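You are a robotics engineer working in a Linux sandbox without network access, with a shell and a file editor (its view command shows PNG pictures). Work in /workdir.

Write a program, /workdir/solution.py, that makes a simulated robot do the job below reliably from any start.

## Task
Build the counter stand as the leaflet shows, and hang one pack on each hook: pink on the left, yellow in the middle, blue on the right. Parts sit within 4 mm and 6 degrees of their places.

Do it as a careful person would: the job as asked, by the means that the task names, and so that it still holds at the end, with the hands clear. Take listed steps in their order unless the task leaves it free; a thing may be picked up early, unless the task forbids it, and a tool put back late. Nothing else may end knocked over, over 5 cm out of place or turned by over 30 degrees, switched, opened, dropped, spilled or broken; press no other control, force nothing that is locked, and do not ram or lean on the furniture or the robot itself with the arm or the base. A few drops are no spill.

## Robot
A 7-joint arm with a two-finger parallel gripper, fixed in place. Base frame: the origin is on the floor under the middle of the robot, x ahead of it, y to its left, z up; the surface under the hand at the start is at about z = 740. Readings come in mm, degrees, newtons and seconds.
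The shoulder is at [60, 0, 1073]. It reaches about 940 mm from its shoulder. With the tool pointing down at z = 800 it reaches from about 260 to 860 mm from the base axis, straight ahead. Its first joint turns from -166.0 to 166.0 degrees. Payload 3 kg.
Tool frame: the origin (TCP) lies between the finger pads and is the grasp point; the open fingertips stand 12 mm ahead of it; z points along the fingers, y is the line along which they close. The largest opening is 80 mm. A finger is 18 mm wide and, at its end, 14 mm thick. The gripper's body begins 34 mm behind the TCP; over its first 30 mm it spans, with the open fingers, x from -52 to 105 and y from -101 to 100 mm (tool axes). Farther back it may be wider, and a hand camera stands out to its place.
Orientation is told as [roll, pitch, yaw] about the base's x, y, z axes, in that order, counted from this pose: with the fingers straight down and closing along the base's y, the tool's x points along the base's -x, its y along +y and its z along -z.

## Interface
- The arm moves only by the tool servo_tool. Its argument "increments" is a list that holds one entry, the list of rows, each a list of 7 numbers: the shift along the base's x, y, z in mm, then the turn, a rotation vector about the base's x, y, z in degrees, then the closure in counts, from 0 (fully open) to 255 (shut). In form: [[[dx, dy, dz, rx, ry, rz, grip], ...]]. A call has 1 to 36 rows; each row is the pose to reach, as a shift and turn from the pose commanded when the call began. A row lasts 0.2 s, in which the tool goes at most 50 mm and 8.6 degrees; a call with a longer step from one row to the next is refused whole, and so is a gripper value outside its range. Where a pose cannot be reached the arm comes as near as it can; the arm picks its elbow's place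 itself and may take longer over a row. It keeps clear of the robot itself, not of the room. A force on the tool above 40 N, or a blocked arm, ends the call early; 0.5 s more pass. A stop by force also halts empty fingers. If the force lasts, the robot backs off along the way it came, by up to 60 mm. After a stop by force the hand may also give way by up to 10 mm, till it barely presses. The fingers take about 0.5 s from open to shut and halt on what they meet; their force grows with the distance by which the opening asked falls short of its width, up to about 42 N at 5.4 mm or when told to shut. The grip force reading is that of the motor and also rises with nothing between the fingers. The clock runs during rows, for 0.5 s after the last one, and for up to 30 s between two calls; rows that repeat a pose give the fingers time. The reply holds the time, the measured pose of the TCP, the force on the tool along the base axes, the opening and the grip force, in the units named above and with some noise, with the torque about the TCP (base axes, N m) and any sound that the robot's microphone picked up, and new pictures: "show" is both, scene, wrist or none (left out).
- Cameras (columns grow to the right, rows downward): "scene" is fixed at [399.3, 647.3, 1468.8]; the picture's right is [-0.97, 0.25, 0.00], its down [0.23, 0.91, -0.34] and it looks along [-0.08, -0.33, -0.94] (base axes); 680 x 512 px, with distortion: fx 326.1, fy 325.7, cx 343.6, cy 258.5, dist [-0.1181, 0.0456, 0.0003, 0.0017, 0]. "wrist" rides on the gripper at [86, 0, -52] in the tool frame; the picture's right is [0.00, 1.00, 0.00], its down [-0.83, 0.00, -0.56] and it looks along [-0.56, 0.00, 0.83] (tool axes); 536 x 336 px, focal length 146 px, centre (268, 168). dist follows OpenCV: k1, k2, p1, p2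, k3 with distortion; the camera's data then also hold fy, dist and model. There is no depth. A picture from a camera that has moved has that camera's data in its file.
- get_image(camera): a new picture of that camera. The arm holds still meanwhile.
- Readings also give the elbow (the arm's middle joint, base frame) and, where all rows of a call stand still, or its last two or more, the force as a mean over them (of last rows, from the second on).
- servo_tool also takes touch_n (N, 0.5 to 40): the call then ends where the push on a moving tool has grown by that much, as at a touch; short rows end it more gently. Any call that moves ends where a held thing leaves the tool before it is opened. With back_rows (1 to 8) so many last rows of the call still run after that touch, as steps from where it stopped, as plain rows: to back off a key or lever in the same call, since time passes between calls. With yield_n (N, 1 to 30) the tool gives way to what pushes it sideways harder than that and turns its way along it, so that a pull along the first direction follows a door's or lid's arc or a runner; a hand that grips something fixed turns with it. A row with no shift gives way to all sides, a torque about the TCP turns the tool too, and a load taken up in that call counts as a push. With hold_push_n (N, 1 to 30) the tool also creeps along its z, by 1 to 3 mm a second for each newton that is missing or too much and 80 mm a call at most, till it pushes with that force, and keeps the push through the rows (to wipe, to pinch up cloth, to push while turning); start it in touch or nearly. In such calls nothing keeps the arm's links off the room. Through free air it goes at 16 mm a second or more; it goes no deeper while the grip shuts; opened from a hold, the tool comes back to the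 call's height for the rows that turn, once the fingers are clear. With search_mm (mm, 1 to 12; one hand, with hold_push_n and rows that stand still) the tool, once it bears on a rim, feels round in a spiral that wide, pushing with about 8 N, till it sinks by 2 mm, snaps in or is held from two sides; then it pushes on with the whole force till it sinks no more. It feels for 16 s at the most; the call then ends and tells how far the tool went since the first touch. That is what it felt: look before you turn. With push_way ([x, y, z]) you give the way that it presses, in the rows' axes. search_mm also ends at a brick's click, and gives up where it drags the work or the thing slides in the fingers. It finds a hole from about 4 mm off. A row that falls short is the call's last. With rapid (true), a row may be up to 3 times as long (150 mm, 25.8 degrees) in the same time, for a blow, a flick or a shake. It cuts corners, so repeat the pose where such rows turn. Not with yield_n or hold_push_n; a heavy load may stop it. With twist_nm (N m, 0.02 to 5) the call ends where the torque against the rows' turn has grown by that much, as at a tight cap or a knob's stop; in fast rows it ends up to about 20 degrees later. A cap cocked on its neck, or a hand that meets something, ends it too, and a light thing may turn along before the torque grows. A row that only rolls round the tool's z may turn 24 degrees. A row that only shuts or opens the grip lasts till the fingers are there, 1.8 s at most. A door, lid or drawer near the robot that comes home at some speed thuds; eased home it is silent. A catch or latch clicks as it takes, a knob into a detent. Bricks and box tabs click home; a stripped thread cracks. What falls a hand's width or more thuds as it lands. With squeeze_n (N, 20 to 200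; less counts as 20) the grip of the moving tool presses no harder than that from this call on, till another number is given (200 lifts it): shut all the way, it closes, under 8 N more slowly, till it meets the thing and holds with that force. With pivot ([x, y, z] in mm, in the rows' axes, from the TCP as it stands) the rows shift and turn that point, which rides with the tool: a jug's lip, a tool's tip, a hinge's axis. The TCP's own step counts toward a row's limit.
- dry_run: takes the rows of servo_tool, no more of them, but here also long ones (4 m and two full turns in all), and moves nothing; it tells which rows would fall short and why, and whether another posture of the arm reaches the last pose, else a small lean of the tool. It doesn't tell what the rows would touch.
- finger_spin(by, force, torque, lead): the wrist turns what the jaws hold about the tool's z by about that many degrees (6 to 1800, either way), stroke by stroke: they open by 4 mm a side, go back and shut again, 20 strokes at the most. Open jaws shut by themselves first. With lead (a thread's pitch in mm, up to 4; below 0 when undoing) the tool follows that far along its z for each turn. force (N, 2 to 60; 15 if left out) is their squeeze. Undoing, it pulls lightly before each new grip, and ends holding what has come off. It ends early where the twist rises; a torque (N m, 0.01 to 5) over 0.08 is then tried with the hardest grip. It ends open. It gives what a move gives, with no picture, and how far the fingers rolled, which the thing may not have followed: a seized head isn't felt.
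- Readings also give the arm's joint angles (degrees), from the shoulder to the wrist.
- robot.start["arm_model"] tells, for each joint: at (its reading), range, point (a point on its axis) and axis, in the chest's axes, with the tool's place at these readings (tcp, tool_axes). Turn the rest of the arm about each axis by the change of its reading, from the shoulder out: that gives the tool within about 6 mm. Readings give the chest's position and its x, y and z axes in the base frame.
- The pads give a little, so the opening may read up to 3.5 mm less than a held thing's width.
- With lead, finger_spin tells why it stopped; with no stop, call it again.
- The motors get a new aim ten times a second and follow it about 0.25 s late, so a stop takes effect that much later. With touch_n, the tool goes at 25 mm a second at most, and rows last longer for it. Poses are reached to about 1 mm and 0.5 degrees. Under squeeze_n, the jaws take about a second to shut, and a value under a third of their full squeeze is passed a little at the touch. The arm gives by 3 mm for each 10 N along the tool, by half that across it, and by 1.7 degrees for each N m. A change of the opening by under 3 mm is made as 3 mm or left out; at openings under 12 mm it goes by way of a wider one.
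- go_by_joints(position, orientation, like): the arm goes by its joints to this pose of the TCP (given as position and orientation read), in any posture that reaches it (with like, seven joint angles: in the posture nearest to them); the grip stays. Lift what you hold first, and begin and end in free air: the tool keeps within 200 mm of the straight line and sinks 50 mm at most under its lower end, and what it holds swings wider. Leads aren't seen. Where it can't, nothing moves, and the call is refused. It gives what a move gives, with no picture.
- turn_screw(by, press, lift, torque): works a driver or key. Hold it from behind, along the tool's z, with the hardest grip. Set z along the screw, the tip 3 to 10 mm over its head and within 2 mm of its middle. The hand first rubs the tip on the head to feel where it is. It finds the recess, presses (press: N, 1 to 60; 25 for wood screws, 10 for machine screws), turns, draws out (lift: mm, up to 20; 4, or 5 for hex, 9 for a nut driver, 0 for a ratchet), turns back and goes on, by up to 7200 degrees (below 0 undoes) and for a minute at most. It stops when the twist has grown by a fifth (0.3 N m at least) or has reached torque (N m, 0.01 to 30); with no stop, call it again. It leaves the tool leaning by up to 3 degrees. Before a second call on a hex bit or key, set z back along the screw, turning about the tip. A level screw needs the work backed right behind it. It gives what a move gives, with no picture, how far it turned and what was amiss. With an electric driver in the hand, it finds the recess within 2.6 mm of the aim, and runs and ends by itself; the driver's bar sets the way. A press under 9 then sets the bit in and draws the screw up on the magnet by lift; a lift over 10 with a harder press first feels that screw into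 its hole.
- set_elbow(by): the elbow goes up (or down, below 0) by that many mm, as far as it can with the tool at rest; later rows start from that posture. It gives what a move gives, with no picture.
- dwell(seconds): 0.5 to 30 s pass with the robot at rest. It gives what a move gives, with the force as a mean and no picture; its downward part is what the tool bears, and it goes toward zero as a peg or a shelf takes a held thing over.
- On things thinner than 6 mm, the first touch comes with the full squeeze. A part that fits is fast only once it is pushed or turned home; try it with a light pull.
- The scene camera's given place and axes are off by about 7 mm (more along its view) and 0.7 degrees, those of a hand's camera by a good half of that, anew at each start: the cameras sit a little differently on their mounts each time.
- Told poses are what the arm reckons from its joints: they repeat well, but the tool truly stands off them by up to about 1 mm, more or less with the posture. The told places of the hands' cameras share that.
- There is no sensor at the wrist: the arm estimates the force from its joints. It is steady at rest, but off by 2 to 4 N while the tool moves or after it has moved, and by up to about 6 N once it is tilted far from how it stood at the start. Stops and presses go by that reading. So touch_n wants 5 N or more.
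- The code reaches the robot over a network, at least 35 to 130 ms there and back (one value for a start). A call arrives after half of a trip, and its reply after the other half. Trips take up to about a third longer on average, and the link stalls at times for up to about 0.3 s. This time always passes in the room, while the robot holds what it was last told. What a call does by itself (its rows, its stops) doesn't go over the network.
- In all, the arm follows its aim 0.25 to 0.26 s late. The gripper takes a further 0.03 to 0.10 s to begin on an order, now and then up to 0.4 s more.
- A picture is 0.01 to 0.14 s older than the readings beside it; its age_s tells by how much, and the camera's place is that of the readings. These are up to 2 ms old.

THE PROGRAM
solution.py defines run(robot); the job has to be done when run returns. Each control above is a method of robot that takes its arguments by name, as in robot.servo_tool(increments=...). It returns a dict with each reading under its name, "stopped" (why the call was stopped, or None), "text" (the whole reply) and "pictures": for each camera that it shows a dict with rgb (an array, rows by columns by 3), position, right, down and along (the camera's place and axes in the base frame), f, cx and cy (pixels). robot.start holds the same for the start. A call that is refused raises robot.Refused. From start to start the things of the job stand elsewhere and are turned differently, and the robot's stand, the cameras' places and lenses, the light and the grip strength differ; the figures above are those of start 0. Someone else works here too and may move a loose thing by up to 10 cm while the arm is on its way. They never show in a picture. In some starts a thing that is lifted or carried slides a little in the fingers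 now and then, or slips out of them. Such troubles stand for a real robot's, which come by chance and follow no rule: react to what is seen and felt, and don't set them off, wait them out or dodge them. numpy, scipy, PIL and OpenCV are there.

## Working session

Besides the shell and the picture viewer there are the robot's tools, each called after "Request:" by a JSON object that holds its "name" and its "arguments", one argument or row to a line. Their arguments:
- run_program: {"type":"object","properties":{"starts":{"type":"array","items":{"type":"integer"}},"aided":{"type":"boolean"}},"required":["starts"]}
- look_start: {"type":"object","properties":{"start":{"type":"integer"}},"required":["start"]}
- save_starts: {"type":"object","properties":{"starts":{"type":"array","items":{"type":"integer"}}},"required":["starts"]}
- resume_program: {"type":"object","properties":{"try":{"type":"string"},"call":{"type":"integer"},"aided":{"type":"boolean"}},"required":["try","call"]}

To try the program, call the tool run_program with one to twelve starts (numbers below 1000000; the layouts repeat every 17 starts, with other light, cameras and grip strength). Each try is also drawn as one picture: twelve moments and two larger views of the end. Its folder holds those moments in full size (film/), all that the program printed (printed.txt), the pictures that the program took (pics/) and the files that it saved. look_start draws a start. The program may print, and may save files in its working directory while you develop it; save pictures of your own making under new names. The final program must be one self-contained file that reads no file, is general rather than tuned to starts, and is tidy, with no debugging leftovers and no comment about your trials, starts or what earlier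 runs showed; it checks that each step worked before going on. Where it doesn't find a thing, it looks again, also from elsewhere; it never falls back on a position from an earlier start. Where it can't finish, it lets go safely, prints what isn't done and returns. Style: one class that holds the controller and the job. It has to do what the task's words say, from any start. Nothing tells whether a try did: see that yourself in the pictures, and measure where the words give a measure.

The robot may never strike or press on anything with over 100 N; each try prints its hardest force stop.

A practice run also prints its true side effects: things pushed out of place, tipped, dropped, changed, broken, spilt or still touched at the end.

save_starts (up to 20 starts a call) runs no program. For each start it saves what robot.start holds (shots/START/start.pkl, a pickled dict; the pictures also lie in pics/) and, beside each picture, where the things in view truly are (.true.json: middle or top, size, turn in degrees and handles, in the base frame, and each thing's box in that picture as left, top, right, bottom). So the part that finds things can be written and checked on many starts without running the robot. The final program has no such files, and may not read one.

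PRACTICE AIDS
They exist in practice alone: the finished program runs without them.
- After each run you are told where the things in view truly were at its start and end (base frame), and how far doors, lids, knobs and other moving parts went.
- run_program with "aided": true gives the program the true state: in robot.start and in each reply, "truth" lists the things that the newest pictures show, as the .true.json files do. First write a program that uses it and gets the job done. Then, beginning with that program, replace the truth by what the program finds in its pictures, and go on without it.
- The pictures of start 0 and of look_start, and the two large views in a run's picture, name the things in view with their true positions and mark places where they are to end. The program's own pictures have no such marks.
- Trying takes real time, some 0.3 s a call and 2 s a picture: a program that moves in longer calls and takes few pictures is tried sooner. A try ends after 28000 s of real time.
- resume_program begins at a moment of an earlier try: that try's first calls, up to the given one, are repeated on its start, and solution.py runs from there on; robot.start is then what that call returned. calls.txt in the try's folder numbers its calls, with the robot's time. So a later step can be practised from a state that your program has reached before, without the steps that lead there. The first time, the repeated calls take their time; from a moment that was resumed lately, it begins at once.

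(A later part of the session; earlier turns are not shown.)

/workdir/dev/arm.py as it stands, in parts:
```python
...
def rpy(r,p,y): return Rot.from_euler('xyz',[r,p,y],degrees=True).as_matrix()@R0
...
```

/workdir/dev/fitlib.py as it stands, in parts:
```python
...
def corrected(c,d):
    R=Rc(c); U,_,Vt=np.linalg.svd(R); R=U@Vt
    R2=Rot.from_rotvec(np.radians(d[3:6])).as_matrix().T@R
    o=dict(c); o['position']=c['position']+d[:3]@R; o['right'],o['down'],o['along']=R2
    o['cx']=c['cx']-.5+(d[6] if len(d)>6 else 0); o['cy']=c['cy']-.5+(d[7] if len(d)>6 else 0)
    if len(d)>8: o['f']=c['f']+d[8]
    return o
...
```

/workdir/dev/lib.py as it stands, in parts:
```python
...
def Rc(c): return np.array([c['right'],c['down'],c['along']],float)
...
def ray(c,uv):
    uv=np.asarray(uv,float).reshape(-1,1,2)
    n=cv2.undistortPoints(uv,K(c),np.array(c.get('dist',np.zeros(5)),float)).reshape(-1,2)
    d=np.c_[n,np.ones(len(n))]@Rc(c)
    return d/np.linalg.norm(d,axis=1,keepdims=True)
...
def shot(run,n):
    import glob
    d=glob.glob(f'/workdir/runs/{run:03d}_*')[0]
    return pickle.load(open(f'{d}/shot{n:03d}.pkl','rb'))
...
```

View /workdir/v/a.png

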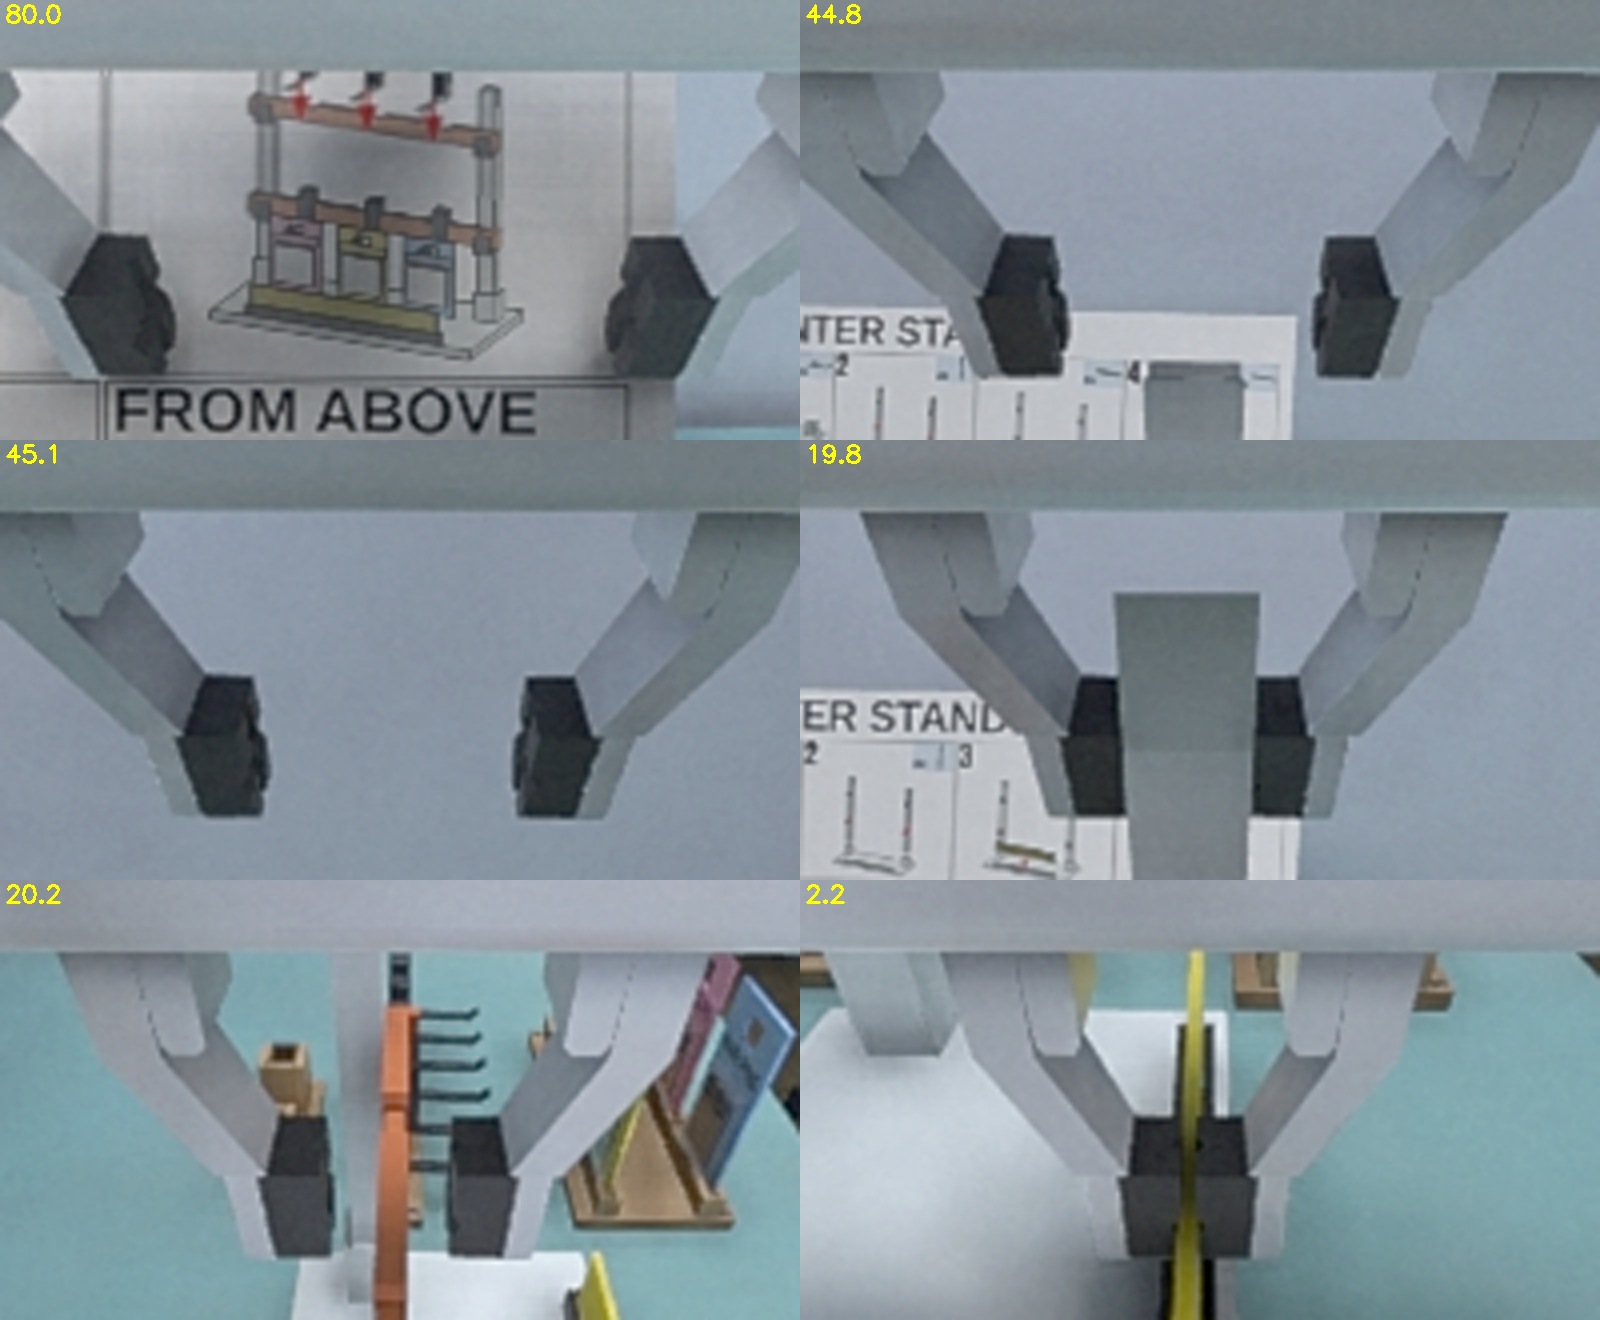

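```bash
cd /workdir/dev; python -c "
from fitlib import *
from arm import rpy
p,d=pickle.load(open('b3.pkl','rb'))
s=shot(7,14); c=corrected(s['pictures']['wrist'],d); R=rpy(*s['orientation']); P=np.array(s['position'])
print((s['pictures']['wrist']['position']-P)@R, Rc(s['pictures']['wrist'])@R)
def t(u,v,x):
    uv=(535-(168+(u-800+.5)/4-.5),335-(30+(v-880+.5)/4-.5)); dd=ray(c,uv)[0]@R; C=(c['position']-P)@R
    return C+dd*(x-C[0])/dd[0]
for n,a in dict(padtop=(1120,1177,8.7),padbot=(1125,1258,8.7),padfar=(1132,1118,-8.7),tipout=(1092,1258,8.7),knee=(1068,1172,8.7),elb=(980,1050,9),top=(945,953,10),rpadbot=(1252,1258,8.7),rtip=(1283,1258,8.7),relb=(1392,1050,9),rtop=(1430,953,10),inner=(1075,1055,9),body=(1100,951,21),bodyb=(1100,951,15)).items(): print(n,t(*a))
"
```

```text
[ 86.9  -0.6 -50.9] [[ 0.   1.   0. ]
 [-0.8  0.  -0.6]
 [-0.6 -0.   0.8]]
padtop [ 8.7  9.2 -4.4]
padbot [ 8.7 10.1 10.7]
padfar [-8.7  8.7 -3.9]
tipout [ 8.7 15.7 10.7]
knee [ 8.7 16.9 -5.2]
elb [  9.   24.7 -21.8]
top [ 10.   25.2 -31.9]
rpadbot [  8.7 -11.6  10.6]
rtip [  8.7 -16.9  10.6]
relb [  9.  -26.6 -21.9]
rtop [ 10.  -27.8 -32. ]
inner [  9.   13.  -21.3]
body [ 21.    6.6 -35.4]
bodyb [ 15.    7.5 -33.6]
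```

```bash
cd /workdir/dev; cat > ex3.py <<'EOF'
import numpy as np, pickle
from scipy.spatial.transform import Rotation as Rot
R0=np.diag([-1.,1.,-1.])
def rpy(r,p,y): return Rot.from_euler('xyz',[r,p,y],degrees=True).as_matrix()@R0
def run(robot):
    st=robot.start; up=[t for t in st['truth'] if 'upright' in t['name']]
    yaw=45 if abs(abs(up[0]['yaw'])-45)<10 else 0
    F=Rot.from_euler('z',yaw,degrees=True).as_matrix()
    u=max([np.array(t['centre']) for t in up],key=lambda c:(c@F)[1]); O=u-F@[60,-250,u[2]-740]
    last=[st]; L=[dict(st)]
    def go(p,r,show=None,hold=1):
        p=O+F@np.array(p,float); R=F@rpy(*r); o=last[0]; p0=np.array(o['position']); Ra=rpy(*o['orientation'])
        d=p-p0; w=Rot.from_matrix(R@Ra.T).as_rotvec(degrees=True); n=int(max(1,np.ceil(np.linalg.norm(d)/45),np.ceil(np.linalg.norm(w)/8)))
        rows=[[*map(float,d*k/n),*map(float,w*k/n),0] for k in range(1,n+1)]; rows+=[rows[-1]]*hold
        o=robot.servo_tool(increments=[rows],**({'show':show} if show else {})); last[0]=o
        print(round(o['clock'],1),n,np.round(np.array(o['position'])-p,1),np.round(Rot.from_matrix(rpy(*o['orientation'])@R.T).as_rotvec(degrees=True),2),o['stopped'],o['joint angles'])
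        if show: L.append(dict(o))
    p=(np.array(st['position'])-O)@F
    go([p[0],p[1],max(p[2],345)],[0,0,-yaw])
    for p,r in [((-170,-320,345),(0,0,0)),((-150,-110,345),(0,0,-40)),((-130,130,345),(0,0,40)),((-150,390,345),(0,0,0)),((-60,40,120),(0,0,80)),((-110,0,110),(0,0,0)),((-60,-20,120),(0,0,-80))]:
        if p[2]<200 and last[0]['position'][2]>1000: go((p[0],p[1],345),r)
        go(p,r,'wrist')
        if p[2]<200: go(p,r,hold=0)
    go((-60,-20,345),(0,0,0))
    pickle.dump(dict(O=O,yaw=yaw,L=L),open('survey.pkl','wb'))
EOF
cp ex3.py ../solution.py
```

```text
(no output)
```

Request:
{"name": "run_program", "arguments": {
  "starts": [0,1,2,3,4,5,6,7,8],
  "aided": true
}}

```text
start 0: the program ran to its end; ended at 26 s after 13 calls; force stops 0; side effects: none; picture: runs/009_start0/film.png
truly, at the start (base frame, mm): stand upright middle [707.0, 283.0, 890.0], turned -45.0 degrees; stand upright middle [763.0, 226.0, 890.0], turned -45.0 degrees; notched bar middle [269.0, 531.0, 759.0], turned 45.0 degrees; display hook middle [622.0, 233.0, 781.0], turned -45.0 degrees; hair clip pack middle [581.0, 58.0, 794.0], turned -45.0 degrees; display hook middle [650.0, 204.0, 781.0], turned -45.0 degrees; hair band pack middle [638.0, 1.0, 794.0], turned -45.0 degrees; display hook middle [678.0, 176.0, 781.0], turned -45.0 degrees; hair pin pack middle [525.0, 115.0, 794.0], turned -45.0 degrees; notched bar middle [234.0, 566.0, 759.0], turned 45.0 degrees; display hook middle [706.0, 148.0, 781.0], turned -45.0 degrees; hair clip pack middle [679.0, 42.0, 794.0], turned -45.0 degrees; display hook middle [735.0, 120.0, 781.0], turned -45.0 degrees; hair band pack middle [566.0, 156.0, 794.0], turned -45.0 degrees; display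 hook middle [763.0, 91.0, 781.0], turned -45.0 degrees; hair pin pack middle [622.0, 99.0, 794.0], turned -45.0 degrees
truly, at the end (base frame, mm): stand upright middle [707.0, 283.0, 890.0], turned -45.0 degrees; stand upright middle [763.0, 226.0, 890.0], turned -45.0 degrees; notched bar middle [269.0, 531.0, 759.0], turned 45.0 degrees; display hook middle [622.0, 233.0, 781.0], turned -45.0 degrees; hair clip pack middle [581.0, 58.0, 794.0], turned -45.0 degrees; display hook middle [650.0, 204.0, 781.0], turned -45.0 degrees; hair band pack middle [638.0, 1.0, 794.0], turned -45.0 degrees; display hook middle [678.0, 176.0, 781.0], turned -45.0 degrees; hair pin pack middle [525.0, 115.0, 794.0], turned -45.0 degrees; notched bar middle [234.0, 566.0, 759.0], turned 45.0 degrees; display hook middle [706.0, 148.0, 781.0], turned -45.0 degrees; hair clip pack middle [679.0, 42.0, 794.0], turned -45.0 degrees; display hook middle [735.0, 120.0, 781.0], turned -45.0 degrees; hair band pack middle [566.0, 156.0, 794.0], turned -45.0 degrees; display hook middle [763.0, 91.0, 781.0], turned -45.0 degrees; hair pin pack middle [622.0, 99.0, 794.0], turned -45.0 degrees
1.0 1 [0. 0. 0.] [-0.1  0.  -0. ] None [48.2, -19.9, 0.6, 133.0, 0.1, 66.9, 48.7]
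3.4 8 [ 0.5 -0.6 -0.1] [-0.    0.28 -0.  ] None [36.0, -2.2, -28.2, 118.7, -1.1, 63.5, -36.7]
5.4 6 [-0.8  0.4  0.2] [-0.09 -0.11 -0.2 ] None [43.3, -15.6, -12.1, 133.3, -3.8, 62.1, 28.6]
8.4 11 [ 0.2  0.4 -0.1] [-0.21 -0.08  0.4 ] None [62.0, -11.4, -2.1, 129.4, -0.7, 62.2, -25.2]
10.4 6 [-0.2  0.6  0.4] [ 0.35 -0.07 -0.4 ] None [71.0, 6.6, 15.2, 108.5, -2.0, 64.9, 42.2]
13.4 11 [ 0.  -1.1 -0.9] [0.3  0.09 0.2 ] None [50.5, -2.3, -2.2, 119.3, 0.2, 62.8, -76.9]
15.1 5 [0.6 0.1 0.6] [-0.14  0.02 -0.  ] None [48.6, 18.1, -0.1, 129.6, -0.1, 32.4, -76.5]
15.9 1 [-0.3  0.5  0.5] [-0.08 -0.06  0.  ] None [48.7, 18.0, -0.1, 129.7, -0.1, 32.4, -76.4]
18.9 11 [-0.3 -0.2 -0.7] [0.14 0.   0.1 ] None [59.1, 13.6, -14.1, 139.9, 7.5, 27.0, -6.3]
19.7 1 [-0.4 -0.3  0.4] [0.07 0.07 0.2 ] None [59.1, 13.5, -14.1, 139.9, 7.3, 27.1, -6.3]
22.7 11 [ 1.   0.6 -0.6] [-0.21  0.39 -0.4 ] None [70.0, 20.7, -27.1, 128.9, 16.8, 34.1, 65.7]
23.5 1 [-0.6 -0.4  0.4] [ 0.19 -0.25  0.2 ] None [70.1, 20.1, -27.1, 129.7, 16.5, 33.0, 65.4]
26.3 10 [ 0.4 -0.5 -0.2] [-0.07 -0.35 -0.3 ] None [65.8, -2.5, -23.3, 119.2, -1.5, 62.9, -1.6]

start 1: the program ran to its end; ended at 26 s after 13 calls; force stops 0; side effects: none; picture: runs/009_start1/film.png
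truly, at the start (base frame, mm): stand upright middle [672.0, 247.0, 890.0], turned -45.0 degrees; stand upright middle [728.0, 191.0, 890.0], turned -45.0 degrees; notched bar middle [234.0, 496.0, 759.0], turned 45.0 degrees; display hook middle [586.0, 197.0, 781.0], turned -45.0 degrees; hair clip pack middle [546.0, 23.0, 794.0], turned -45.0 degrees; display hook middle [615.0, 169.0, 781.0], turned -45.0 degrees; hair band pack middle [602.0, -34.0, 794.0], turned -45.0 degrees; display hook middle [643.0, 141.0, 781.0], turned -45.0 degrees; hair pin pack middle [489.0, 79.0, 794.0], turned -45.0 degrees; notched bar middle [199.0, 531.0, 759.0], turned 45.0 degrees; display hook middle [671.0, 112.0, 781.0], turned -45.0 degrees; hair clip pack middle [643.0, 7.0, 794.0], turned -45.0 degrees; display hook middle [699.0, 84.0, 781.0], turned -45.0 degrees; hair band pack middle [530.0, 120.0, 794.0], turned -45.0 degrees; display hook middle [728.0, 56.0, 781.0], turned -45.0 degrees; hair pin pack middle [587.0, 64.0, 794.0], turned -45.0 degrees
truly, at the end (base frame, mm): stand upright middle [672.0, 247.0, 890.0], turned -45.0 degrees; stand upright middle [728.0, 191.0, 890.0], turned -45.0 degrees; notched bar middle [234.0, 496.0, 759.0], turned 45.0 degrees; display hook middle [586.0, 197.0, 781.0], turned -45.0 degrees; hair clip pack middle [546.0, 23.0, 794.0], turned -45.0 degrees; display hook middle [615.0, 169.0, 781.0], turned -45.0 degrees; hair band pack middle [602.0, -34.0, 794.0], turned -45.0 degrees; display hook middle [643.0, 141.0, 781.0], turned -45.0 degrees; hair pin pack middle [489.0, 79.0, 794.0], turned -45.0 degrees; notched bar middle [199.0, 531.0, 759.0], turned 45.0 degrees; display hook middle [671.0, 112.0, 781.0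], turned -45.0 degrees; hair clip pack middle [643.0, 7.0, 794.0], turned -45.0 degrees; display hook middle [699.0, 84.0, 781.0], turned -45.0 degrees; hair band pack middle [530.0, 120.0, 794.0], turned -45.0 degrees; display hook middle [728.0, 56.0, 781.0], turned -45.0 degrees; hair pin pack middle [587.0, 64.0, 794.0], turned -45.0 degrees
0.9 1 [ 0.1  0.2 -0.1] [ 0.1 -0.  -0. ] None [-10.5, -38.5, -1.4, 152.4, -0.9, 66.1, -11.2]
2.9 6 [-0.2  0.2  0.3] [-0.21 -0.07  0.2 ] None [3.1, -8.7, 1.0, 126.5, -0.1, 62.2, -41.1]
5.0 6 [-0.7 -0.3 -0.2] [ 0.13 -0.39 -0.4 ] None [8.6, -25.5, 18.2, 141.5, 8.7, 62.8, 16.6]
8.0 11 [ 0.5  0.  -0.1] [-0.32 -0.17  0.  ] None [34.5, -22.1, 24.8, 137.6, 9.8, 63.1, -31.9]
10.0 6 [-0.4 -0.2  0.4] [0.14 0.   0.  ] None [36.3, -0.2, 52.5, 116.6, 0.1, 63.4, 43.8]
12.9 11 [ 0.6 -0.6 -0.4] [ 0.06 -0.08  0.4 ] None [28.9, -11.3, 18.8, 128.7, 4.1, 62.0, -79.9]
14.7 5 [-0.2  0.8  0. ] [-0.14  0.02 -0.3 ] None [29.3, 12.6, 18.6, 139.5, -8.5, 28.9, -69.8]
15.4 1 [-0.4 -0.  -0.1] [-0.08 -0.06  0.3 ] None [29.1, 12.5, 18.7, 139.7, -8.4, 28.8, -70.5]
18.4 11 [0.3 0.2 0.8] [ 0.28 -0.   -0.1 ] None [34.5, 7.1, 8.9, 149.5, -2.2, 23.4, 0.5]
19.2 1 [ 0.5  0.3 -0.5] [-0.28 -0.    0.  ] None [34.8, 7.3, 8.7, 149.2, -3.2, 23.7, 1.3]
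22.1 11 [-0.  -0.6  0. ] [-0.06 -0.08 -0.3 ] None [42.5, 11.7, -0.8, 140.0, 0.1, 28.3, 76.9]
22.9 1 [-0.   0.3  0. ] [-0.06 -0.08  0.3 ] None [42.4, 11.8, -0.6, 139.9, 0.1, 28.3, 76.5]
25.6 10 [-0.2  0.1  0.2] [ 0.14  0.28 -0.1 ] None [41.1, -10.6, 0.5, 128.5, 0.4, 62.3, -3.5]

start 2: the program ran to its end; ended at 25 s after 13 calls; force stops 0; side effects: none; picture: runs/009_start2/film.png
truly, at the start (base frame, mm): stand upright middle [600.0, -300.0, 890.0], turned -90.0 degrees; stand upright middle [600.0, -380.0, 890.0], turned -90.0 degrees; notched bar middle [328.0, -39.0, 751.0], turned -81.0 degrees; display hook middle [504.0, -275.0, 781.0], turned -90.0 degrees; hair clip pack middle [352.0, -370.0, 794.0], turned -90.0 degrees; display hook middle [504.0, -315.0, 781.0], turned -90.0 degrees; hair band pack middle [352.0, -450.0, 794.0], turned -90.0 degrees; display hook middle [504.0, -355.0, 781.0], turned -90.0 degrees; hair pin pack middle [352.0, -290.0, 794.0], turned -90.0 degrees; notched bar middle [476.0, 455.0, 751.0], turned 153.0 degrees; display hook middle [504.0, -395.0, 781.0], turned -90.0 degrees; hair clip pack middle [410.0, -450.0, 794.0], turned -90.0 degrees; display hook middle [504.0, -435.0, 781.0], turned -90.0 degrees; hair band pack middle [410.0, -290.0, 794.0], turned -90.0 degrees; display hook middle [504.0, -475.0, 781.0], turned -90.0 degrees; hair pin pack middle [410.0, -370.0, 794.0], turned -90.0 degrees
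truly, at the end (base frame, mm): stand upright middle [600.0, -300.0, 890.0], turned -90.0 degrees; stand upright middle [600.0, -380.0, 890.0], turned -90.0 degrees; notched bar middle [328.0, -39.0, 751.0], turned -81.0 degrees; display hook middle [504.0, -275.0, 781.0], turned -90.0 degrees; hair clip pack middle [352.0, -370.0, 794.0], turned -90.0 degrees; display hook middle [504.0, -315.0, 781.0], turned -90.0 degrees; hair band pack middle [352.0, -450.0, 794.0], turned -90.0 degrees; display hook middle [504.0, -355.0, 781.0], turned -90.0 degrees; hair pin pack middle [352.0, -290.0, 794.0], turned -90.0 degrees; notched bar middle [476.0, 455.0, 751.0], turned 153.0 degrees; display hook middle [504.0, -395.0, 781.0], turned -90.0 degrees; hair clip pack middle [410.0, -450.0, 794.0], turned -90.0 degrees; display hook middle [504.0, -435.0, 781.0], turned -90.0 degrees; hair band pack middle [410.0, -290.0, 794.0], turned -90.0 degrees; display hook middle [504.0, -475.0, 781.0], turned -90.0 degrees; hair pin pack middle [410.0, -370.0, 794.0], turned -90.0 degrees
1.0 1 [-0.1  0.   0.1] [ 0.   0.  -0.1] None [-61.6, -13.6, -1.9, 127.6, -0.5, 66.0, -63.1]
2.3 3 [0.5 0.1 0.1] [0. 0. 0.] None [-55.1, -11.7, 4.9, 129.6, 1.1, 62.1, -50.8]
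4.1 5 [-0.5  0.1  0. ] [-0.09  0.21  0.  ] None [-51.1, -35.9, 22.7, 148.2, 14.1, 66.3, 1.9]
7.1 11 [-0.2  0.7  0.2] [ 0.27 -0.16  0.3 ] None [-17.6, -39.1, 27.1, 149.2, 18.4, 67.7, -43.4]
9.1 6 [ 0.2 -0.3 -0.2] [ 0.2  0.2 -0.3] None [-25.1, -32.2, 62.7, 129.6, 30.7, 69.5, 22.0]
12.2 11 [ 0.6 -0.5 -0.3] [-0.23 -0.16  0.2 ] None [-20.2, -24.0, 17.3, 140.3, 7.6, 62.7, -87.9]
14.0 5 [-0.6 -0.5  0.2] [0.12 0.08 0.1 ] None [-20.5, 3.3, 18.6, 152.7, -2.3, 24.3, -79.9]
14.8 1 [0.2 0.3 0.3] [0.12 0.08 0.1 ] None [-20.4, 3.4, 18.6, 152.6, -2.4, 24.3, -79.8]
17.8 11 [ 0.   0.3 -0.6] [-0.1 -0.1 -0.4] None [-20.8, -0.8, 13.3, 161.2, 0.3, 19.5, -7.5]
18.5 1 [-0.1  0.5  0.3] [-0.1 -0.1  0.2] None [-20.8, -1.0, 13.3, 161.2, 0.5, 19.7, -8.1]
21.5 11 [ 0.  -0.8  0.6] [ 0.1   0.02 -0.2 ] None [-19.1, 3.9, 9.3, 151.6, -1.3, 24.5, 71.5]
22.3 1 [ 0.2 -0.6 -0.5] [ 0.1   0.02 -0.1 ] None [-19.1, 4.1, 9.3, 151.6, -1.3, 24.3, 71.4]
25.3 11 [0.2 0.3 0.6] [0.3 0.  0.3] None [-15.1, -21.9, 5.2, 139.3, 2.5, 62.5, -11.8]

start 3: the program ran to its end; ended at 25 s after 13 calls; force stops 0; side effects: none; picture: runs/009_start3/film.png
truly, at the start (base frame, mm): stand upright middle [650.0, -300.0, 890.0], turned -90.0 degrees; stand upright middle [650.0, -380.0, 890.0], turned -90.0 degrees; notched bar middle [516.0, 185.0, 759.0], turned 0.0 degrees; display hook middle [554.0, -275.0, 781.0], turned -90.0 degrees; hair clip pack middle [402.0, -370.0, 794.0], turned -90.0 degrees; display hook middle [554.0, -315.0, 781.0], turned -90.0 degrees; hair band pack middle [402.0, -450.0, 794.0], turned -90.0 degrees; display hook middle [554.0, -355.0, 781.0], turned -90.0 degrees; hair pin pack middle [402.0, -290.0, 794.0], turned -90.0 degrees; notched bar middle [516.0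, 235.0, 759.0], turned 0.0 degrees; display hook middle [554.0, -395.0, 781.0], turned -90.0 degrees; hair clip pack middle [460.0, -450.0, 794.0], turned -90.0 degrees; display hook middle [554.0, -435.0, 781.0], turned -90.0 degrees; hair band pack middle [460.0, -290.0, 794.0], turned -90.0 degrees; display hook middle [554.0, -475.0, 781.0], turned -90.0 degrees; hair pin pack middle [460.0, -370.0, 794.0], turned -90.0 degrees
truly, at the end (base frame, mm): stand upright middle [650.0, -300.0, 890.0], turned -90.0 degrees; stand upright middle [650.0, -380.0, 890.0], turned -90.0 degrees; notched bar middle [516.0, 185.0, 759.0], turned 0.0 degrees; display hook middle [554.0, -275.0, 781.0], turned -90.0 degrees; hair clip pack middle [402.0, -370.0, 794.0], turned -90.0 degrees; display hook middle [554.0, -315.0, 781.0], turned -90.0 degrees; hair band pack middle [402.0, -450.0, 794.0], turned -90.0 degrees; display hook middle [554.0, -355.0, 781.0], turned -90.0 degrees; hair pin pack middle [402.0, -290.0, 794.0], turned -90.0 degrees; notched bar middle [516.0, 235.0, 759.0], turned 0.0 degrees; display hook middle [554.0, -395.0, 781.0], turned -90.0 degrees; hair clip pack middle [460.0, -450.0, 794.0], turned -90.0 degrees; display hook middle [554.0, -435.0, 781.0], turned -90.0 degrees; hair band pack middle [460.0, -290.0, 794.0], turned -90.0 degrees; display hook middle [554.0, -475.0, 781.0], turned -90.0 degrees; hair pin pack middle [460.0, -370.0, 794.0], turned -90.0 degrees
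1.0 1 [ 0.  -0.1  0. ] [0. 0. 0.] None [-3.7, -30.9, -1.3, 145.3, -0.8, 65.6, -4.5]
3.5 8 [-0.4 -0.2  0. ] [0. 0. 0.] None [-16.2, -6.8, -28.7, 123.4, -3.7, 62.7, -43.0]
5.3 5 [ 0.2  0.8 -0.4] [ 0.02 -0.28 -0.3 ] None [-13.9, -24.7, -8.2, 141.8, -3.7, 62.5, 20.6]
8.2 11 [ 0.1 -0.3  0.3] [-0.23 -0.19  0.1 ] None [12.6, -25.2, -1.1, 142.4, -0.8, 62.7, -28.2]
10.2 6 [0.4 0.7 0.5] [-0.   0.3  0.2] None [17.6, -7.4, 23.3, 124.3, 3.6, 62.9, 38.9]
13.0 10 [-0.4 -0.7 -0.5] [ 0.23  0.16 -0.1 ] None [9.7, -14.0, -10.4, 131.8, -2.5, 62.1, -79.2]
14.7 5 [-0.4 -0.2  0.2] [ 0.06 -0.21 -0.1 ] None [9.3, 9.6, -10.1, 143.5, 3.7, 26.9, -83.9]
15.5 1 [ 0.1 -0.1  0.1] [ 0.08 -0.12 -0.1 ] None [9.3, 9.6, -10.1, 143.4, 3.8, 27.0, -83.9]
18.3 10 [ 0.2  0.  -0.3] [0.4 0.1 0.3] None [13.8, 5.7, -19.6, 152.0, 5.9, 22.8, -11.6]
19.1 1 [ 0.4  0.3 -0.2] [-0.1  0.2 -0.1] None [14.1, 5.8, -19.9, 151.9, 4.7, 22.9, -9.9]
21.8 10 [ 0.2 -0.2 -0.1] [0.16 0.23 0.1 ] None [23.3, 12.0, -30.2, 141.9, 13.0, 28.5, 62.0]
22.6 1 [-0.7 -0.1  0.5] [ 0.05 -0.3   0.2 ] None [23.4, 11.6, -30.3, 142.5, 12.8, 27.7, 62.1]
25.4 10 [-0.2 -0.3  0.2] [-0.  -0.5 -0.2] None [25.0, -15.6, -31.5, 131.2, -9.1, 62.1, -1.1]

start 4: the program ran to its end; ended at 27 s after 13 calls; force stops 0; side effects: none; picture: runs/009_start4/film.png
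truly, at the start (base frame, mm): stand upright middle [650.0, -400.0, 890.0], turned -90.0 degrees; stand upright middle [650.0, -480.0, 890.0], turned -90.0 degrees; notched bar middle [516.0, 85.0, 759.0], turned 0.0 degrees; display hook middle [554.0, -375.0, 781.0], turned -90.0 degrees; hair clip pack middle [402.0, -470.0, 794.0], turned -90.0 degrees; display hook middle [554.0, -415.0, 781.0], turned -90.0 degrees; hair band pack middle [402.0, -550.0, 794.0], turned -90.0 degrees; display hook middle [554.0, -455.0, 781.0], turned -90.0 degrees; hair pin pack middle [402.0, -390.0, 794.0], turned -90.0 degrees; notched bar middle [516.0, 135.0, 759.0], turned 0.0 degrees; display hook middle [554.0, -495.0, 781.0], turned -90.0 degrees; hair clip pack middle [460.0, -550.0, 794.0], turned -90.0 degrees; display hook middle [554.0, -535.0, 781.0], turned -90.0 degrees; hair band pack middle [460.0, -390.0, 794.0], turned -90.0 degrees; display hook middle [554.0, -575.0, 781.0], turned -90.0 degrees; hair pin pack middle [460.0, -470.0, 794.0], turned -90.0 degrees
truly, at the end (base frame, mm): stand upright middle [650.0, -400.0, 890.0], turned -90.0 degrees; stand upright middle [650.0, -480.0, 890.0], turned -90.0 degrees; notched bar middle [516.0, 85.0, 759.0], turned 0.0 degrees; display hook middle [554.0, -375.0, 781.0], turned -90.0 degrees; hair clip pack middle [402.0, -470.0, 794.0], turned -90.0 degrees; display hook middle [554.0, -415.0, 781.0], turned -90.0 degrees; hair band pack middle [402.0, -550.0, 794.0], turned -90.0 degrees; display hook middle [554.0, -455.0, 781.0], turned -90.0 degrees; hair pin pack middle [402.0, -390.0, 794.0], turned -90.0 degrees; notched bar middle [516.0, 135.0, 759.0], turned 0.0 degrees; display hook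 middle [554.0, -495.0, 781.0], turned -90.0 degrees; hair clip pack middle [460.0, -550.0, 794.0], turned -90.0 degrees; display hook middle [554.0, -535.0, 781.0], turned -90.0 degrees; hair band pack middle [460.0, -390.0, 794.0], turned -90.0 degrees; display hook middle [554.0, -575.0, 781.0], turned -90.0 degrees; hair pin pack middle [460.0, -470.0, 794.0], turned -90.0 degrees
1.0 1 [-0.1 -0.1  0.4] [0. 0. 0.] None [8.4, -13.4, -21.9, 130.2, -5.6, 62.3, -10.3]
3.5 9 [-0.4 -0.1 -0.1] [0.1 0.  0. ] None [-11.0, 9.6, -44.0, 107.4, 7.3, 65.9, -57.6]
5.5 6 [0.3 0.7 0.1] [-0.15  0.13 -0.2 ] None [-4.1, -17.8, -28.1, 133.4, -9.6, 62.7, 13.5]
8.5 11 [-0.1 -0.1  0.1] [-0.14  0.01  0.3 ] None [20.0, -28.4, -20.8, 143.2, -11.0, 64.0, -33.9]
10.6 6 [ 0.2  0.2 -0.5] [ 0.3  0.1 -0.2] None [26.8, -17.6, 5.0, 135.5, 2.0, 61.9, 30.9]
13.6 11 [ 0.8 -1.1  0.3] [ 0.2  -0.03  0.2 ] None [23.3, -14.2, -34.6, 129.3, -8.8, 62.7, -86.6]
15.6 6 [-0.9  0.1  0.3] [ 0.1  -0.02  0.1 ] None [20.8, 13.1, -32.3, 140.8, 14.8, 28.9, -103.9]
16.3 1 [-0.1  0.5 -0.7] [ 0.1  -0.02  0.1 ] None [20.7, 13.4, -32.1, 140.6, 15.1, 28.8, -104.0]
19.3 11 [0.2 0.2 0.4] [-0.1  0.2 -0.3] None [32.6, 12.9, -48.7, 147.0, 21.9, 26.2, -34.9]
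20.1 1 [0.2 0.1 0.4] [-0.1  0.2 -0.3] None [32.6, 12.9, -48.7, 147.0, 21.9, 26.2, -35.0]
22.9 10 [-0.6 -0.2 -0.7] [-0.21  0.06  0.2 ] None [42.1, 27.3, -59.0, 135.2, 40.3, 37.0, 31.8]
23.7 1 [0.3 0.2 0.3] [ 0.07 -0.39  0.3 ] None [41.9, 26.9, -58.9, 135.3, 40.6, 36.8, 31.5]
26.5 10 [ 0.  -0.2  0.1] [-0.3  0.  -0.1] None [96.1, 18.3, -120.3, 126.0, 17.2, 64.3, -33.0]

start 5: the program ran to its end; ended at 27 s after 13 calls; force stops 0; side effects: none; picture: runs/009_start5/film.png
truly, at the start (base frame, mm): stand upright middle [672.0, 318.0, 890.0], turned -45.0 degrees; stand upright middle [728.0, 261.0, 890.0], turned -45.0 degrees; notched bar middle [234.0, 566.0, 759.0], turned 45.0 degrees; display hook middle [586.0, 268.0, 781.0], turned -45.0 degrees; hair clip pack middle [546.0, 93.0, 794.0], turned -45.0 degrees; display hook middle [615.0, 240.0, 781.0], turned -45.0 degrees; hair band pack middle [602.0, 37.0, 794.0], turned -45.0 degrees; display hook middle [643.0, 212.0, 781.0], turned -45.0 degrees; hair pin pack middle [489.0, 150.0, 794.0], turned -45.0 degrees; notched bar middle [199.0, 602.0, 759.0], turned 45.0 degrees; display hook middle [671.0, 183.0, 781.0], turned -45.0 degrees; hair clip pack middle [643.0, 78.0, 794.0], turned -45.0 degrees; display hook middle [699.0, 155.0, 781.0], turned -45.0 degrees; hair band pack middle [530.0, 191.0, 794.0], turned -45.0 degrees; display hook middle [728.0, 127.0, 781.0], turned -45.0 degrees; hair pin pack middle [587.0, 134.0, 794.0], turned -45.0 degrees
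truly, at the end (base frame, mm): stand upright middle [672.0, 318.0, 890.0], turned -45.0 degrees; stand upright middle [728.0, 261.0, 890.0], turned -45.0 degrees; notched bar middle [234.0, 566.0, 759.0], turned 45.0 degrees; display hook middle [586.0, 268.0, 781.0], turned -45.0 degrees; hair clip pack middle [546.0, 93.0, 794.0], turned -45.0 degrees; display hook middle [615.0, 240.0, 781.0], turned -45.0 degrees; hair band pack middle [602.0, 37.0, 794.0], turned -45.0 degrees; display hook middle [643.0, 212.0, 781.0], turned -45.0 degrees; hair pin pack middle [489.0, 150.0, 794.0], turned -45.0 degrees; notched bar middle [199.0, 602.0, 759.0], turned 45.0 degrees; display hook middle [671.0, 183.0, 781.0], turned -45.0 degrees; hair clip pack middle [643.0, 78.0, 794.0], turned -45.0 degrees; display hook middle [699.0, 155.0, 781.0], turned -45.0 degrees; hair band pack middle [530.0, 191.0, 794.0], turned -45.0 degrees; display hook middle [728.0, 127.0, 781.0], turned -45.0 degrees; hair pin pack middle [587.0, 134.0, 794.0], turned -45.0 degrees
1.0 1 [ 0.1 -0.4  0.2] [ 0.  -0.1  0.1] None [53.3, -5.0, 0.4, 122.3, 0.0, 62.7, 53.6]
3.6 9 [-0.1 -0.3  0. ] [ 0.   0.  -0.1] None [36.7, -7.7, -23.8, 124.6, -3.5, 62.6, -30.3]
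5.4 5 [-0.5  0.5 -0.4] [-0.02  0.2  -0.  ] None [43.8, -17.0, -7.0, 134.8, -2.1, 62.2, 33.2]
8.4 11 [-0.1  0.7  0.3] [-0.01 -0.1   0.  ] None [62.0, -8.9, 3.2, 126.6, 0.4, 62.2, -20.1]
10.4 6 [ 0.5 -0.2 -0.8] [ 0.14 -0.28  0.1 ] None [77.1, 12.5, 13.1, 100.7, -3.3, 67.0, 46.0]
13.2 10 [ 0.4 -0.5  0.1] [-0.25  0.19 -0.1 ] None [53.5, -1.1, 0.1, 117.7, 0.0, 63.7, -71.3]
15.3 6 [-0.6 -0.1  0.2] [ 0.09 -0.3  -0.2 ] None [55.8, 18.5, -2.0, 129.0, 0.9, 32.3, -71.7]
16.3 1 [0.4 0.5 0.6] [0.11 0.2  0.3 ] None [55.3, 18.7, -1.6, 128.5, 1.5, 32.9, -72.8]
19.3 11 [-0.5 -0.4 -0.2] [0.07 0.21 0.1 ] None [66.7, 13.9, -15.7, 139.5, 8.7, 27.4, -1.4]
20.4 1 [0.4 0.3 0. ] [-0.28 -0.14 -0.3 ] None [67.1, 14.1, -16.1, 139.3, 7.8, 27.6, -0.2]
23.2 10 [ 0.2  0.2 -0.2] [-0.08  0.06  0.1 ] None [76.8, 20.7, -28.5, 129.3, 17.7, 33.7, 69.9]
24.1 1 [ 0.1  0.2 -0.2] [-0.08  0.06  0.2 ] None [76.8, 20.6, -28.5, 129.3, 17.6, 33.7, 69.9]
26.9 10 [-0.  -0.4  0.2] [ 0.42  0.42 -0.1 ] None [72.4, -2.6, -24.9, 119.2, -0.6, 63.1, 2.8]

start 6: the program ran to its end; ended at 25 s after 13 calls; force stops 0; side effects: none; picture: runs/009_start6/film.png
truly, at the start (base frame, mm): stand upright middle [742.0, 176.0, 890.0], turned -45.0 degrees; stand upright middle [799.0, 120.0, 890.0], turned -45.0 degrees; notched bar middle [292.0, 436.0, 759.0], turned 44.0 degrees; display hook middle [657.0, 127.0, 781.0], turned -45.0 degrees; hair clip pack middle [617.0, -48.0, 794.0], turned -45.0 degrees; display hook middle [685.0, 98.0, 781.0], turned -45.0 degrees; hair band pack middle [673.0, -105.0, 794.0], turned -45.0 degrees; display hook middle [714.0, 70.0, 781.0], turned -45.0 degrees; hair pin pack middle [560.0, 8.0, 794.0], turned -45.0 degrees; notched bar middle [178.0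, 674.0, 751.0], turned -138.0 degrees; display hook middle [742.0, 42.0, 781.0], turned -45.0 degrees; hair clip pack middle [714.0, -64.0, 794.0], turned -45.0 degrees; display hook middle [770.0, 13.0, 781.0], turned -45.0 degrees; hair band pack middle [601.0, 49.0, 794.0], turned -45.0 degrees; display hook middle [798.0, -15.0, 781.0], turned -45.0 degrees; hair pin pack middle [658.0, -7.0, 794.0], turned -45.0 degrees
truly, at the end (base frame, mm): stand upright middle [742.0, 176.0, 890.0], turned -45.0 degrees; stand upright middle [799.0, 120.0, 890.0], turned -45.0 degrees; notched bar middle [292.0, 436.0, 759.0], turned 44.0 degrees; display hook middle [657.0, 127.0, 781.0], turned -45.0 degrees; hair clip pack middle [617.0, -48.0, 794.0], turned -45.0 degrees; display hook middle [685.0, 98.0, 781.0], turned -45.0 degrees; hair band pack middle [673.0, -105.0, 794.0], turned -45.0 degrees; display hook middle [714.0, 70.0, 781.0], turned -45.0 degrees; hair pin pack middle [560.0, 8.0, 794.0], turned -45.0 degrees; notched bar middle [178.0, 674.0, 751.0], turned -138.0 degrees; display hook middle [742.0, 42.0, 781.0], turned -45.0 degrees; hair clip pack middle [714.0, -64.0, 794.0], turned -45.0 degrees; display hook middle [770.0, 13.0, 781.0], turned -45.0 degrees; hair band pack middle [601.0, 49.0, 794.0], turned -45.0 degrees; display hook middle [798.0, -15.0, 781.0], turned -45.0 degrees; hair pin pack middle [658.0, -7.0, 794.0], turned -45.0 degrees
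0.9 1 [0.  0.1 0. ] [0. 0. 0.] None [-8.0, -20.8, -1.7, 137.5, -0.6, 63.3, -9.3]
2.9 6 [ 0.8  0.4 -0.5] [-0.14  0.14  0.1 ] None [-1.9, 3.4, -1.7, 112.2, -0.1, 64.5, -48.6]
4.8 6 [-1.2 -0.4  0.2] [-0.08 -0.21 -0.2 ] None [4.9, -17.6, 10.6, 135.2, 3.4, 62.0, 8.7]
7.8 11 [-0.5  0.3  0.1] [-0.12 -0.19  0.  ] None [30.3, -24.4, 16.5, 140.7, 7.3, 63.0, -42.9]
9.8 6 [ 0.4 -0.5  0.3] [0.57 0.14 0.  ] None [32.4, -16.2, 44.9, 129.1, 13.1, 62.7, 25.1]
12.7 11 [ 0.6  0.2 -0.5] [ 0.11 -0.16  0.  ] None [27.7, -10.3, 8.9, 128.1, 1.8, 61.9, -89.3]
14.5 5 [-0.9  0.2  0.7] [ 0.03 -0.22 -0.1 ] None [27.6, 12.1, 9.2, 139.4, -4.2, 28.5, -84.7]
15.3 1 [ 0.8 -0.  -0.4] [-0.17  0.25  0.4 ] None [27.3, 12.5, 9.2, 138.9, -4.1, 29.2, -85.5]
18.2 11 [-0.1 -0.1  0.6] [-0.07 -0.07 -0.5 ] None [32.6, 8.5, -1.4, 147.2, 0.4, 24.3, -13.6]
19.0 1 [-0.1  0.  -0.6] [-0.07 -0.07  0.1 ] None [32.5, 8.7, -1.3, 147.1, 0.3, 24.2, -14.1]
21.9 11 [ 0.3 -0.2  0.2] [0.2  0.11 0.1 ] None [41.1, 13.8, -10.3, 136.9, 5.5, 29.6, 61.2]
22.7 1 [ 0.2 -0.2  0.2] [0.28 0.05 0.2 ] None [41.0, 13.8, -10.3, 136.9, 5.5, 29.5, 61.1]
25.4 10 [-0.8  0.4 -0.4] [ 0.07 -0.5  -0.2 ] None [39.1, -8.5, -8.4, 126.3, -1.6, 61.7, -13.2]

start 7: the program ran to its end; ended at 27 s after 13 calls; force stops 0; side effects: none; picture: runs/009_start7/film.png
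truly, at the start (base frame, mm): stand upright middle [778.0, 283.0, 890.0], turned -45.0 degrees; stand upright middle [834.0, 226.0, 890.0], turned -45.0 degrees; notched bar middle [340.0, 531.0, 759.0], turned 45.0 degrees; display hook middle [692.0, 233.0, 781.0], turned -45.0 degrees; hair clip pack middle [652.0, 58.0, 794.0], turned -45.0 degrees; display hook middle [721.0, 204.0, 781.0], turned -45.0 degrees; hair band pack middle [709.0, 1.0, 794.0], turned -45.0 degrees; display hook middle [749.0, 176.0, 781.0], turned -45.0 degrees; hair pin pack middle [595.0, 115.0, 794.0], turned -45.0 degrees; notched bar middle [305.0, 566.0, 759.0], turned 45.0 degrees; display hook middle [777.0, 148.0, 781.0], turned -45.0 degrees; hair clip pack middle [750.0, 42.0, 794.0], turned -45.0 degrees; display hook middle [805.0, 120.0, 781.0], turned -45.0 degrees; hair band pack middle [636.0, 156.0, 794.0], turned -45.0 degrees; display hook middle [834.0, 91.0, 781.0], turned -45.0 degrees; hair pin pack middle [693.0, 99.0, 794.0], turned -45.0 degrees
truly, at the end (base frame, mm): stand upright middle [778.0, 283.0, 890.0], turned -45.0 degrees; stand upright middle [834.0, 226.0, 890.0], turned -45.0 degrees; notched bar middle [340.0, 531.0, 759.0], turned 45.0 degrees; display hook middle [692.0, 233.0, 781.0], turned -45.0 degrees; hair clip pack middle [652.0, 58.0, 794.0], turned -45.0 degrees; display hook middle [721.0, 204.0, 781.0], turned -45.0 degrees; hair band pack middle [709.0, 1.0, 794.0], turned -45.0 degrees; display hook middle [749.0, 176.0, 781.0], turned -45.0 degrees; hair pin pack middle [595.0, 115.0, 794.0], turned -45.0 degrees; notched bar middle [305.0, 566.0, 759.0], turned 45.0 degrees; display hook middle [777.0, 148.0, 781.0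], turned -45.0 degrees; hair clip pack middle [750.0, 42.0, 794.0], turned -45.0 degrees; display hook middle [805.0, 120.0, 781.0], turned -45.0 degrees; hair band pack middle [636.0, 156.0, 794.0], turned -45.0 degrees; display hook middle [834.0, 91.0, 781.0], turned -45.0 degrees; hair pin pack middle [693.0, 99.0, 794.0], turned -45.0 degrees
1.0 1 [0. 0. 0.] [-0.   0.1  0. ] None [52.5, -19.4, 0.2, 128.7, 0.1, 70.8, 52.7]
3.8 10 [-0.1 -0.7  0.1] [-0.14 -0.14  0.2 ] None [32.6, 11.1, -28.0, 103.7, 5.5, 66.5, -42.2]
5.8 6 [-0.5  0.5 -0.4] [ 0.13 -0.29 -0.3 ] None [44.2, -4.8, -17.3, 122.0, -1.6, 62.3, 22.9]
8.8 11 [0.5 0.6 0.4] [-0.21 -0.08  0.2 ] None [57.8, -4.6, -4.6, 121.8, -0.6, 63.0, -31.8]
11.0 6 [-0.2 -0.3 -0.6] [0.28 0.28 0.  ] None [77.2, 8.0, 1.5, 106.4, 0.2, 65.4, 33.7]
14.0 11 [ 0.6 -0.5  0.8] [ 0.22  0.03 -0.  ] None [52.5, 6.4, -9.7, 108.4, 1.4, 65.2, -82.8]
16.1 6 [-0.3 -0.  -0.3] [-0.05 -0.28 -0.1 ] None [52.8, 24.7, -9.5, 119.3, 6.3, 36.3, -85.8]
16.9 1 [-0.3  0.1 -0.2] [ 0.11  0.2  -0.1 ] None [52.5, 24.7, -9.2, 119.0, 6.8, 36.8, -86.3]
19.7 10 [0.2 0.4 0.2] [0.07 0.07 0.1 ] None [63.8, 21.6, -24.0, 128.8, 16.4, 32.4, -17.7]
20.5 1 [0.2 0.4 0.1] [0.07 0.07 0.2 ] None [63.8, 21.6, -24.0, 128.8, 16.4, 32.4, -17.7]
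23.5 11 [ 0.1 -0.4  0. ] [-0.19  0.25 -0.4 ] None [75.1, 31.9, -38.7, 116.5, 29.8, 41.8, 53.2]
24.4 1 [-0.   0.   0.1] [0.34 0.13 0.2 ] None [74.8, 31.6, -38.3, 116.8, 30.1, 41.3, 52.3]
27.2 10 [-0.  -0.2 -0.9] [ 0.07 -0.07  0.1 ] None [69.8, 8.5, -34.1, 107.5, 5.3, 65.4, -11.3]

start 8: the program ran to its end; ended at 28 s after 13 calls; force stops 0; side effects: none; picture: runs/009_start8/film.png
truly, at the start (base frame, mm): stand upright middle [672.0, 247.0, 890.0], turned -45.0 degrees; stand upright middle [728.0, 191.0, 890.0], turned -45.0 degrees; notched bar middle [234.0, 496.0, 759.0], turned 45.0 degrees; display hook middle [586.0, 197.0, 781.0], turned -45.0 degrees; hair clip pack middle [546.0, 23.0, 794.0], turned -45.0 degrees; display hook middle [615.0, 169.0, 781.0], turned -45.0 degrees; hair band pack middle [602.0, -34.0, 794.0], turned -45.0 degrees; display hook middle [643.0, 141.0, 781.0], turned -45.0 degrees; hair pin pack middle [489.0, 79.0, 794.0], turned -45.0 degrees; notched bar middle [52.0, 669.0, 751.0], turned -137.0 degrees; display hook middle [671.0, 112.0, 781.0], turned -45.0 degrees; hair clip pack middle [643.0, 7.0, 794.0], turned -45.0 degrees; display hook middle [699.0, 84.0, 781.0], turned -45.0 degrees; hair band pack middle [530.0, 120.0, 794.0], turned -45.0 degrees; display hook middle [728.0, 56.0, 781.0], turned -45.0 degrees; hair pin pack middle [587.0, 64.0, 794.0], turned -45.0 degrees
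truly, at the end (base frame, mm): stand upright middle [672.0, 247.0, 890.0], turned -45.0 degrees; stand upright middle [728.0, 191.0, 890.0], turned -45.0 degrees; notched bar middle [234.0, 496.0, 759.0], turned 45.0 degrees; display hook middle [586.0, 197.0, 781.0], turned -45.0 degrees; hair clip pack middle [546.0, 23.0, 794.0], turned -45.0 degrees; display hook middle [615.0, 169.0, 781.0], turned -45.0 degrees; hair band pack middle [602.0, -34.0, 794.0], turned -45.0 degrees; display hook middle [643.0, 141.0, 781.0], turned -45.0 degrees; hair pin pack middle [489.0, 79.0, 794.0], turned -45.0 degrees; notched bar middle [52.0, 669.0, 751.0], turned -137.0 degrees; display hook middle [671.0, 112.0, 781.0], turned -45.0 degrees; hair clip pack middle [643.0, 7.0, 794.0], turned -45.0 degrees; display hook middle [699.0, 84.0, 781.0], turned -45.0 degrees; hair band pack middle [530.0, 120.0, 794.0], turned -45.0 degrees; display hook middle [728.0, 56.0, 781.0], turned -45.0 degrees; hair pin pack middle [587.0, 64.0, 794.0], turned -45.0 degrees
0.9 1 [-0.1  0.1 -0.1] [0. 0. 0.] None [66.9, -14.1, 0.5, 131.1, 0.1, 63.0, 67.4]
4.1 12 [ 0.3 -0.7  0.4] [-0.07 -0.07  0.2 ] None [54.2, -13.1, -47.6, 126.2, -10.9, 63.1, -32.9]
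6.1 6 [-0.4  0.5 -0.7] [-0.1  -0.01 -0.1 ] None [52.3, -25.7, -21.8, 141.1, -10.4, 63.4, 32.3]
9.0 11 [-0.4  0.  -0.2] [-0.1   0.01 -0.1 ] None [77.8, -20.9, -15.2, 137.8, -6.1, 62.6, -18.5]
11.7 6 [0.3 0.1 0.9] [0.28 0.   0.  ] None [85.6, -0.2, 3.3, 116.5, 0.0, 63.3, 43.8]
15.4 11 [-0.2  0.9 -0.8] [-0.2   0.11 -0.  ] None [74.9, -11.6, -24.8, 128.4, -5.5, 62.4, -71.9]
17.2 5 [ 0.  -0.5  0.7] [ 0.2  -0.11 -0.  ] None [75.2, 12.9, -25.2, 139.9, 11.4, 28.6, -84.5]
17.9 1 [-0.3 -0.7 -0.5] [ 0.25 -0.19 -0.  ] None [75.1, 13.0, -25.1, 139.9, 11.6, 28.5, -84.6]
20.9 11 [0.2 0.6 0.1] [ 0.07  0.35 -0.1 ] None [85.2, 9.5, -38.8, 148.8, 15.1, 24.7, -11.9]
21.6 1 [ 0.6 -0.4  0.3] [ 0.07 -0.07 -0.  ] None [85.4, 9.4, -39.0, 149.2, 14.5, 24.1, -11.6]
24.6 11 [-1.   0.7  0. ] [0.  0.  0.1] None [95.3, 19.3, -50.5, 138.6, 28.6, 32.1, 56.5]
25.4 1 [0.1 0.  0.2] [0.  0.  0.2] None [95.1, 19.3, -50.5, 138.6, 28.6, 32.1, 56.2]
28.1 10 [-0.3 -0.6 -0.2] [-0.21  0.07 -0.3 ] None [102.6, -20.1, -56.3, 127.9, -18.5, 65.0, 11.4]
```

```bash
cd /workdir/dev; sed -i '/print(round/d' ex3.py; cp ex3.py ../solution.py
```

```text
(no output)
```

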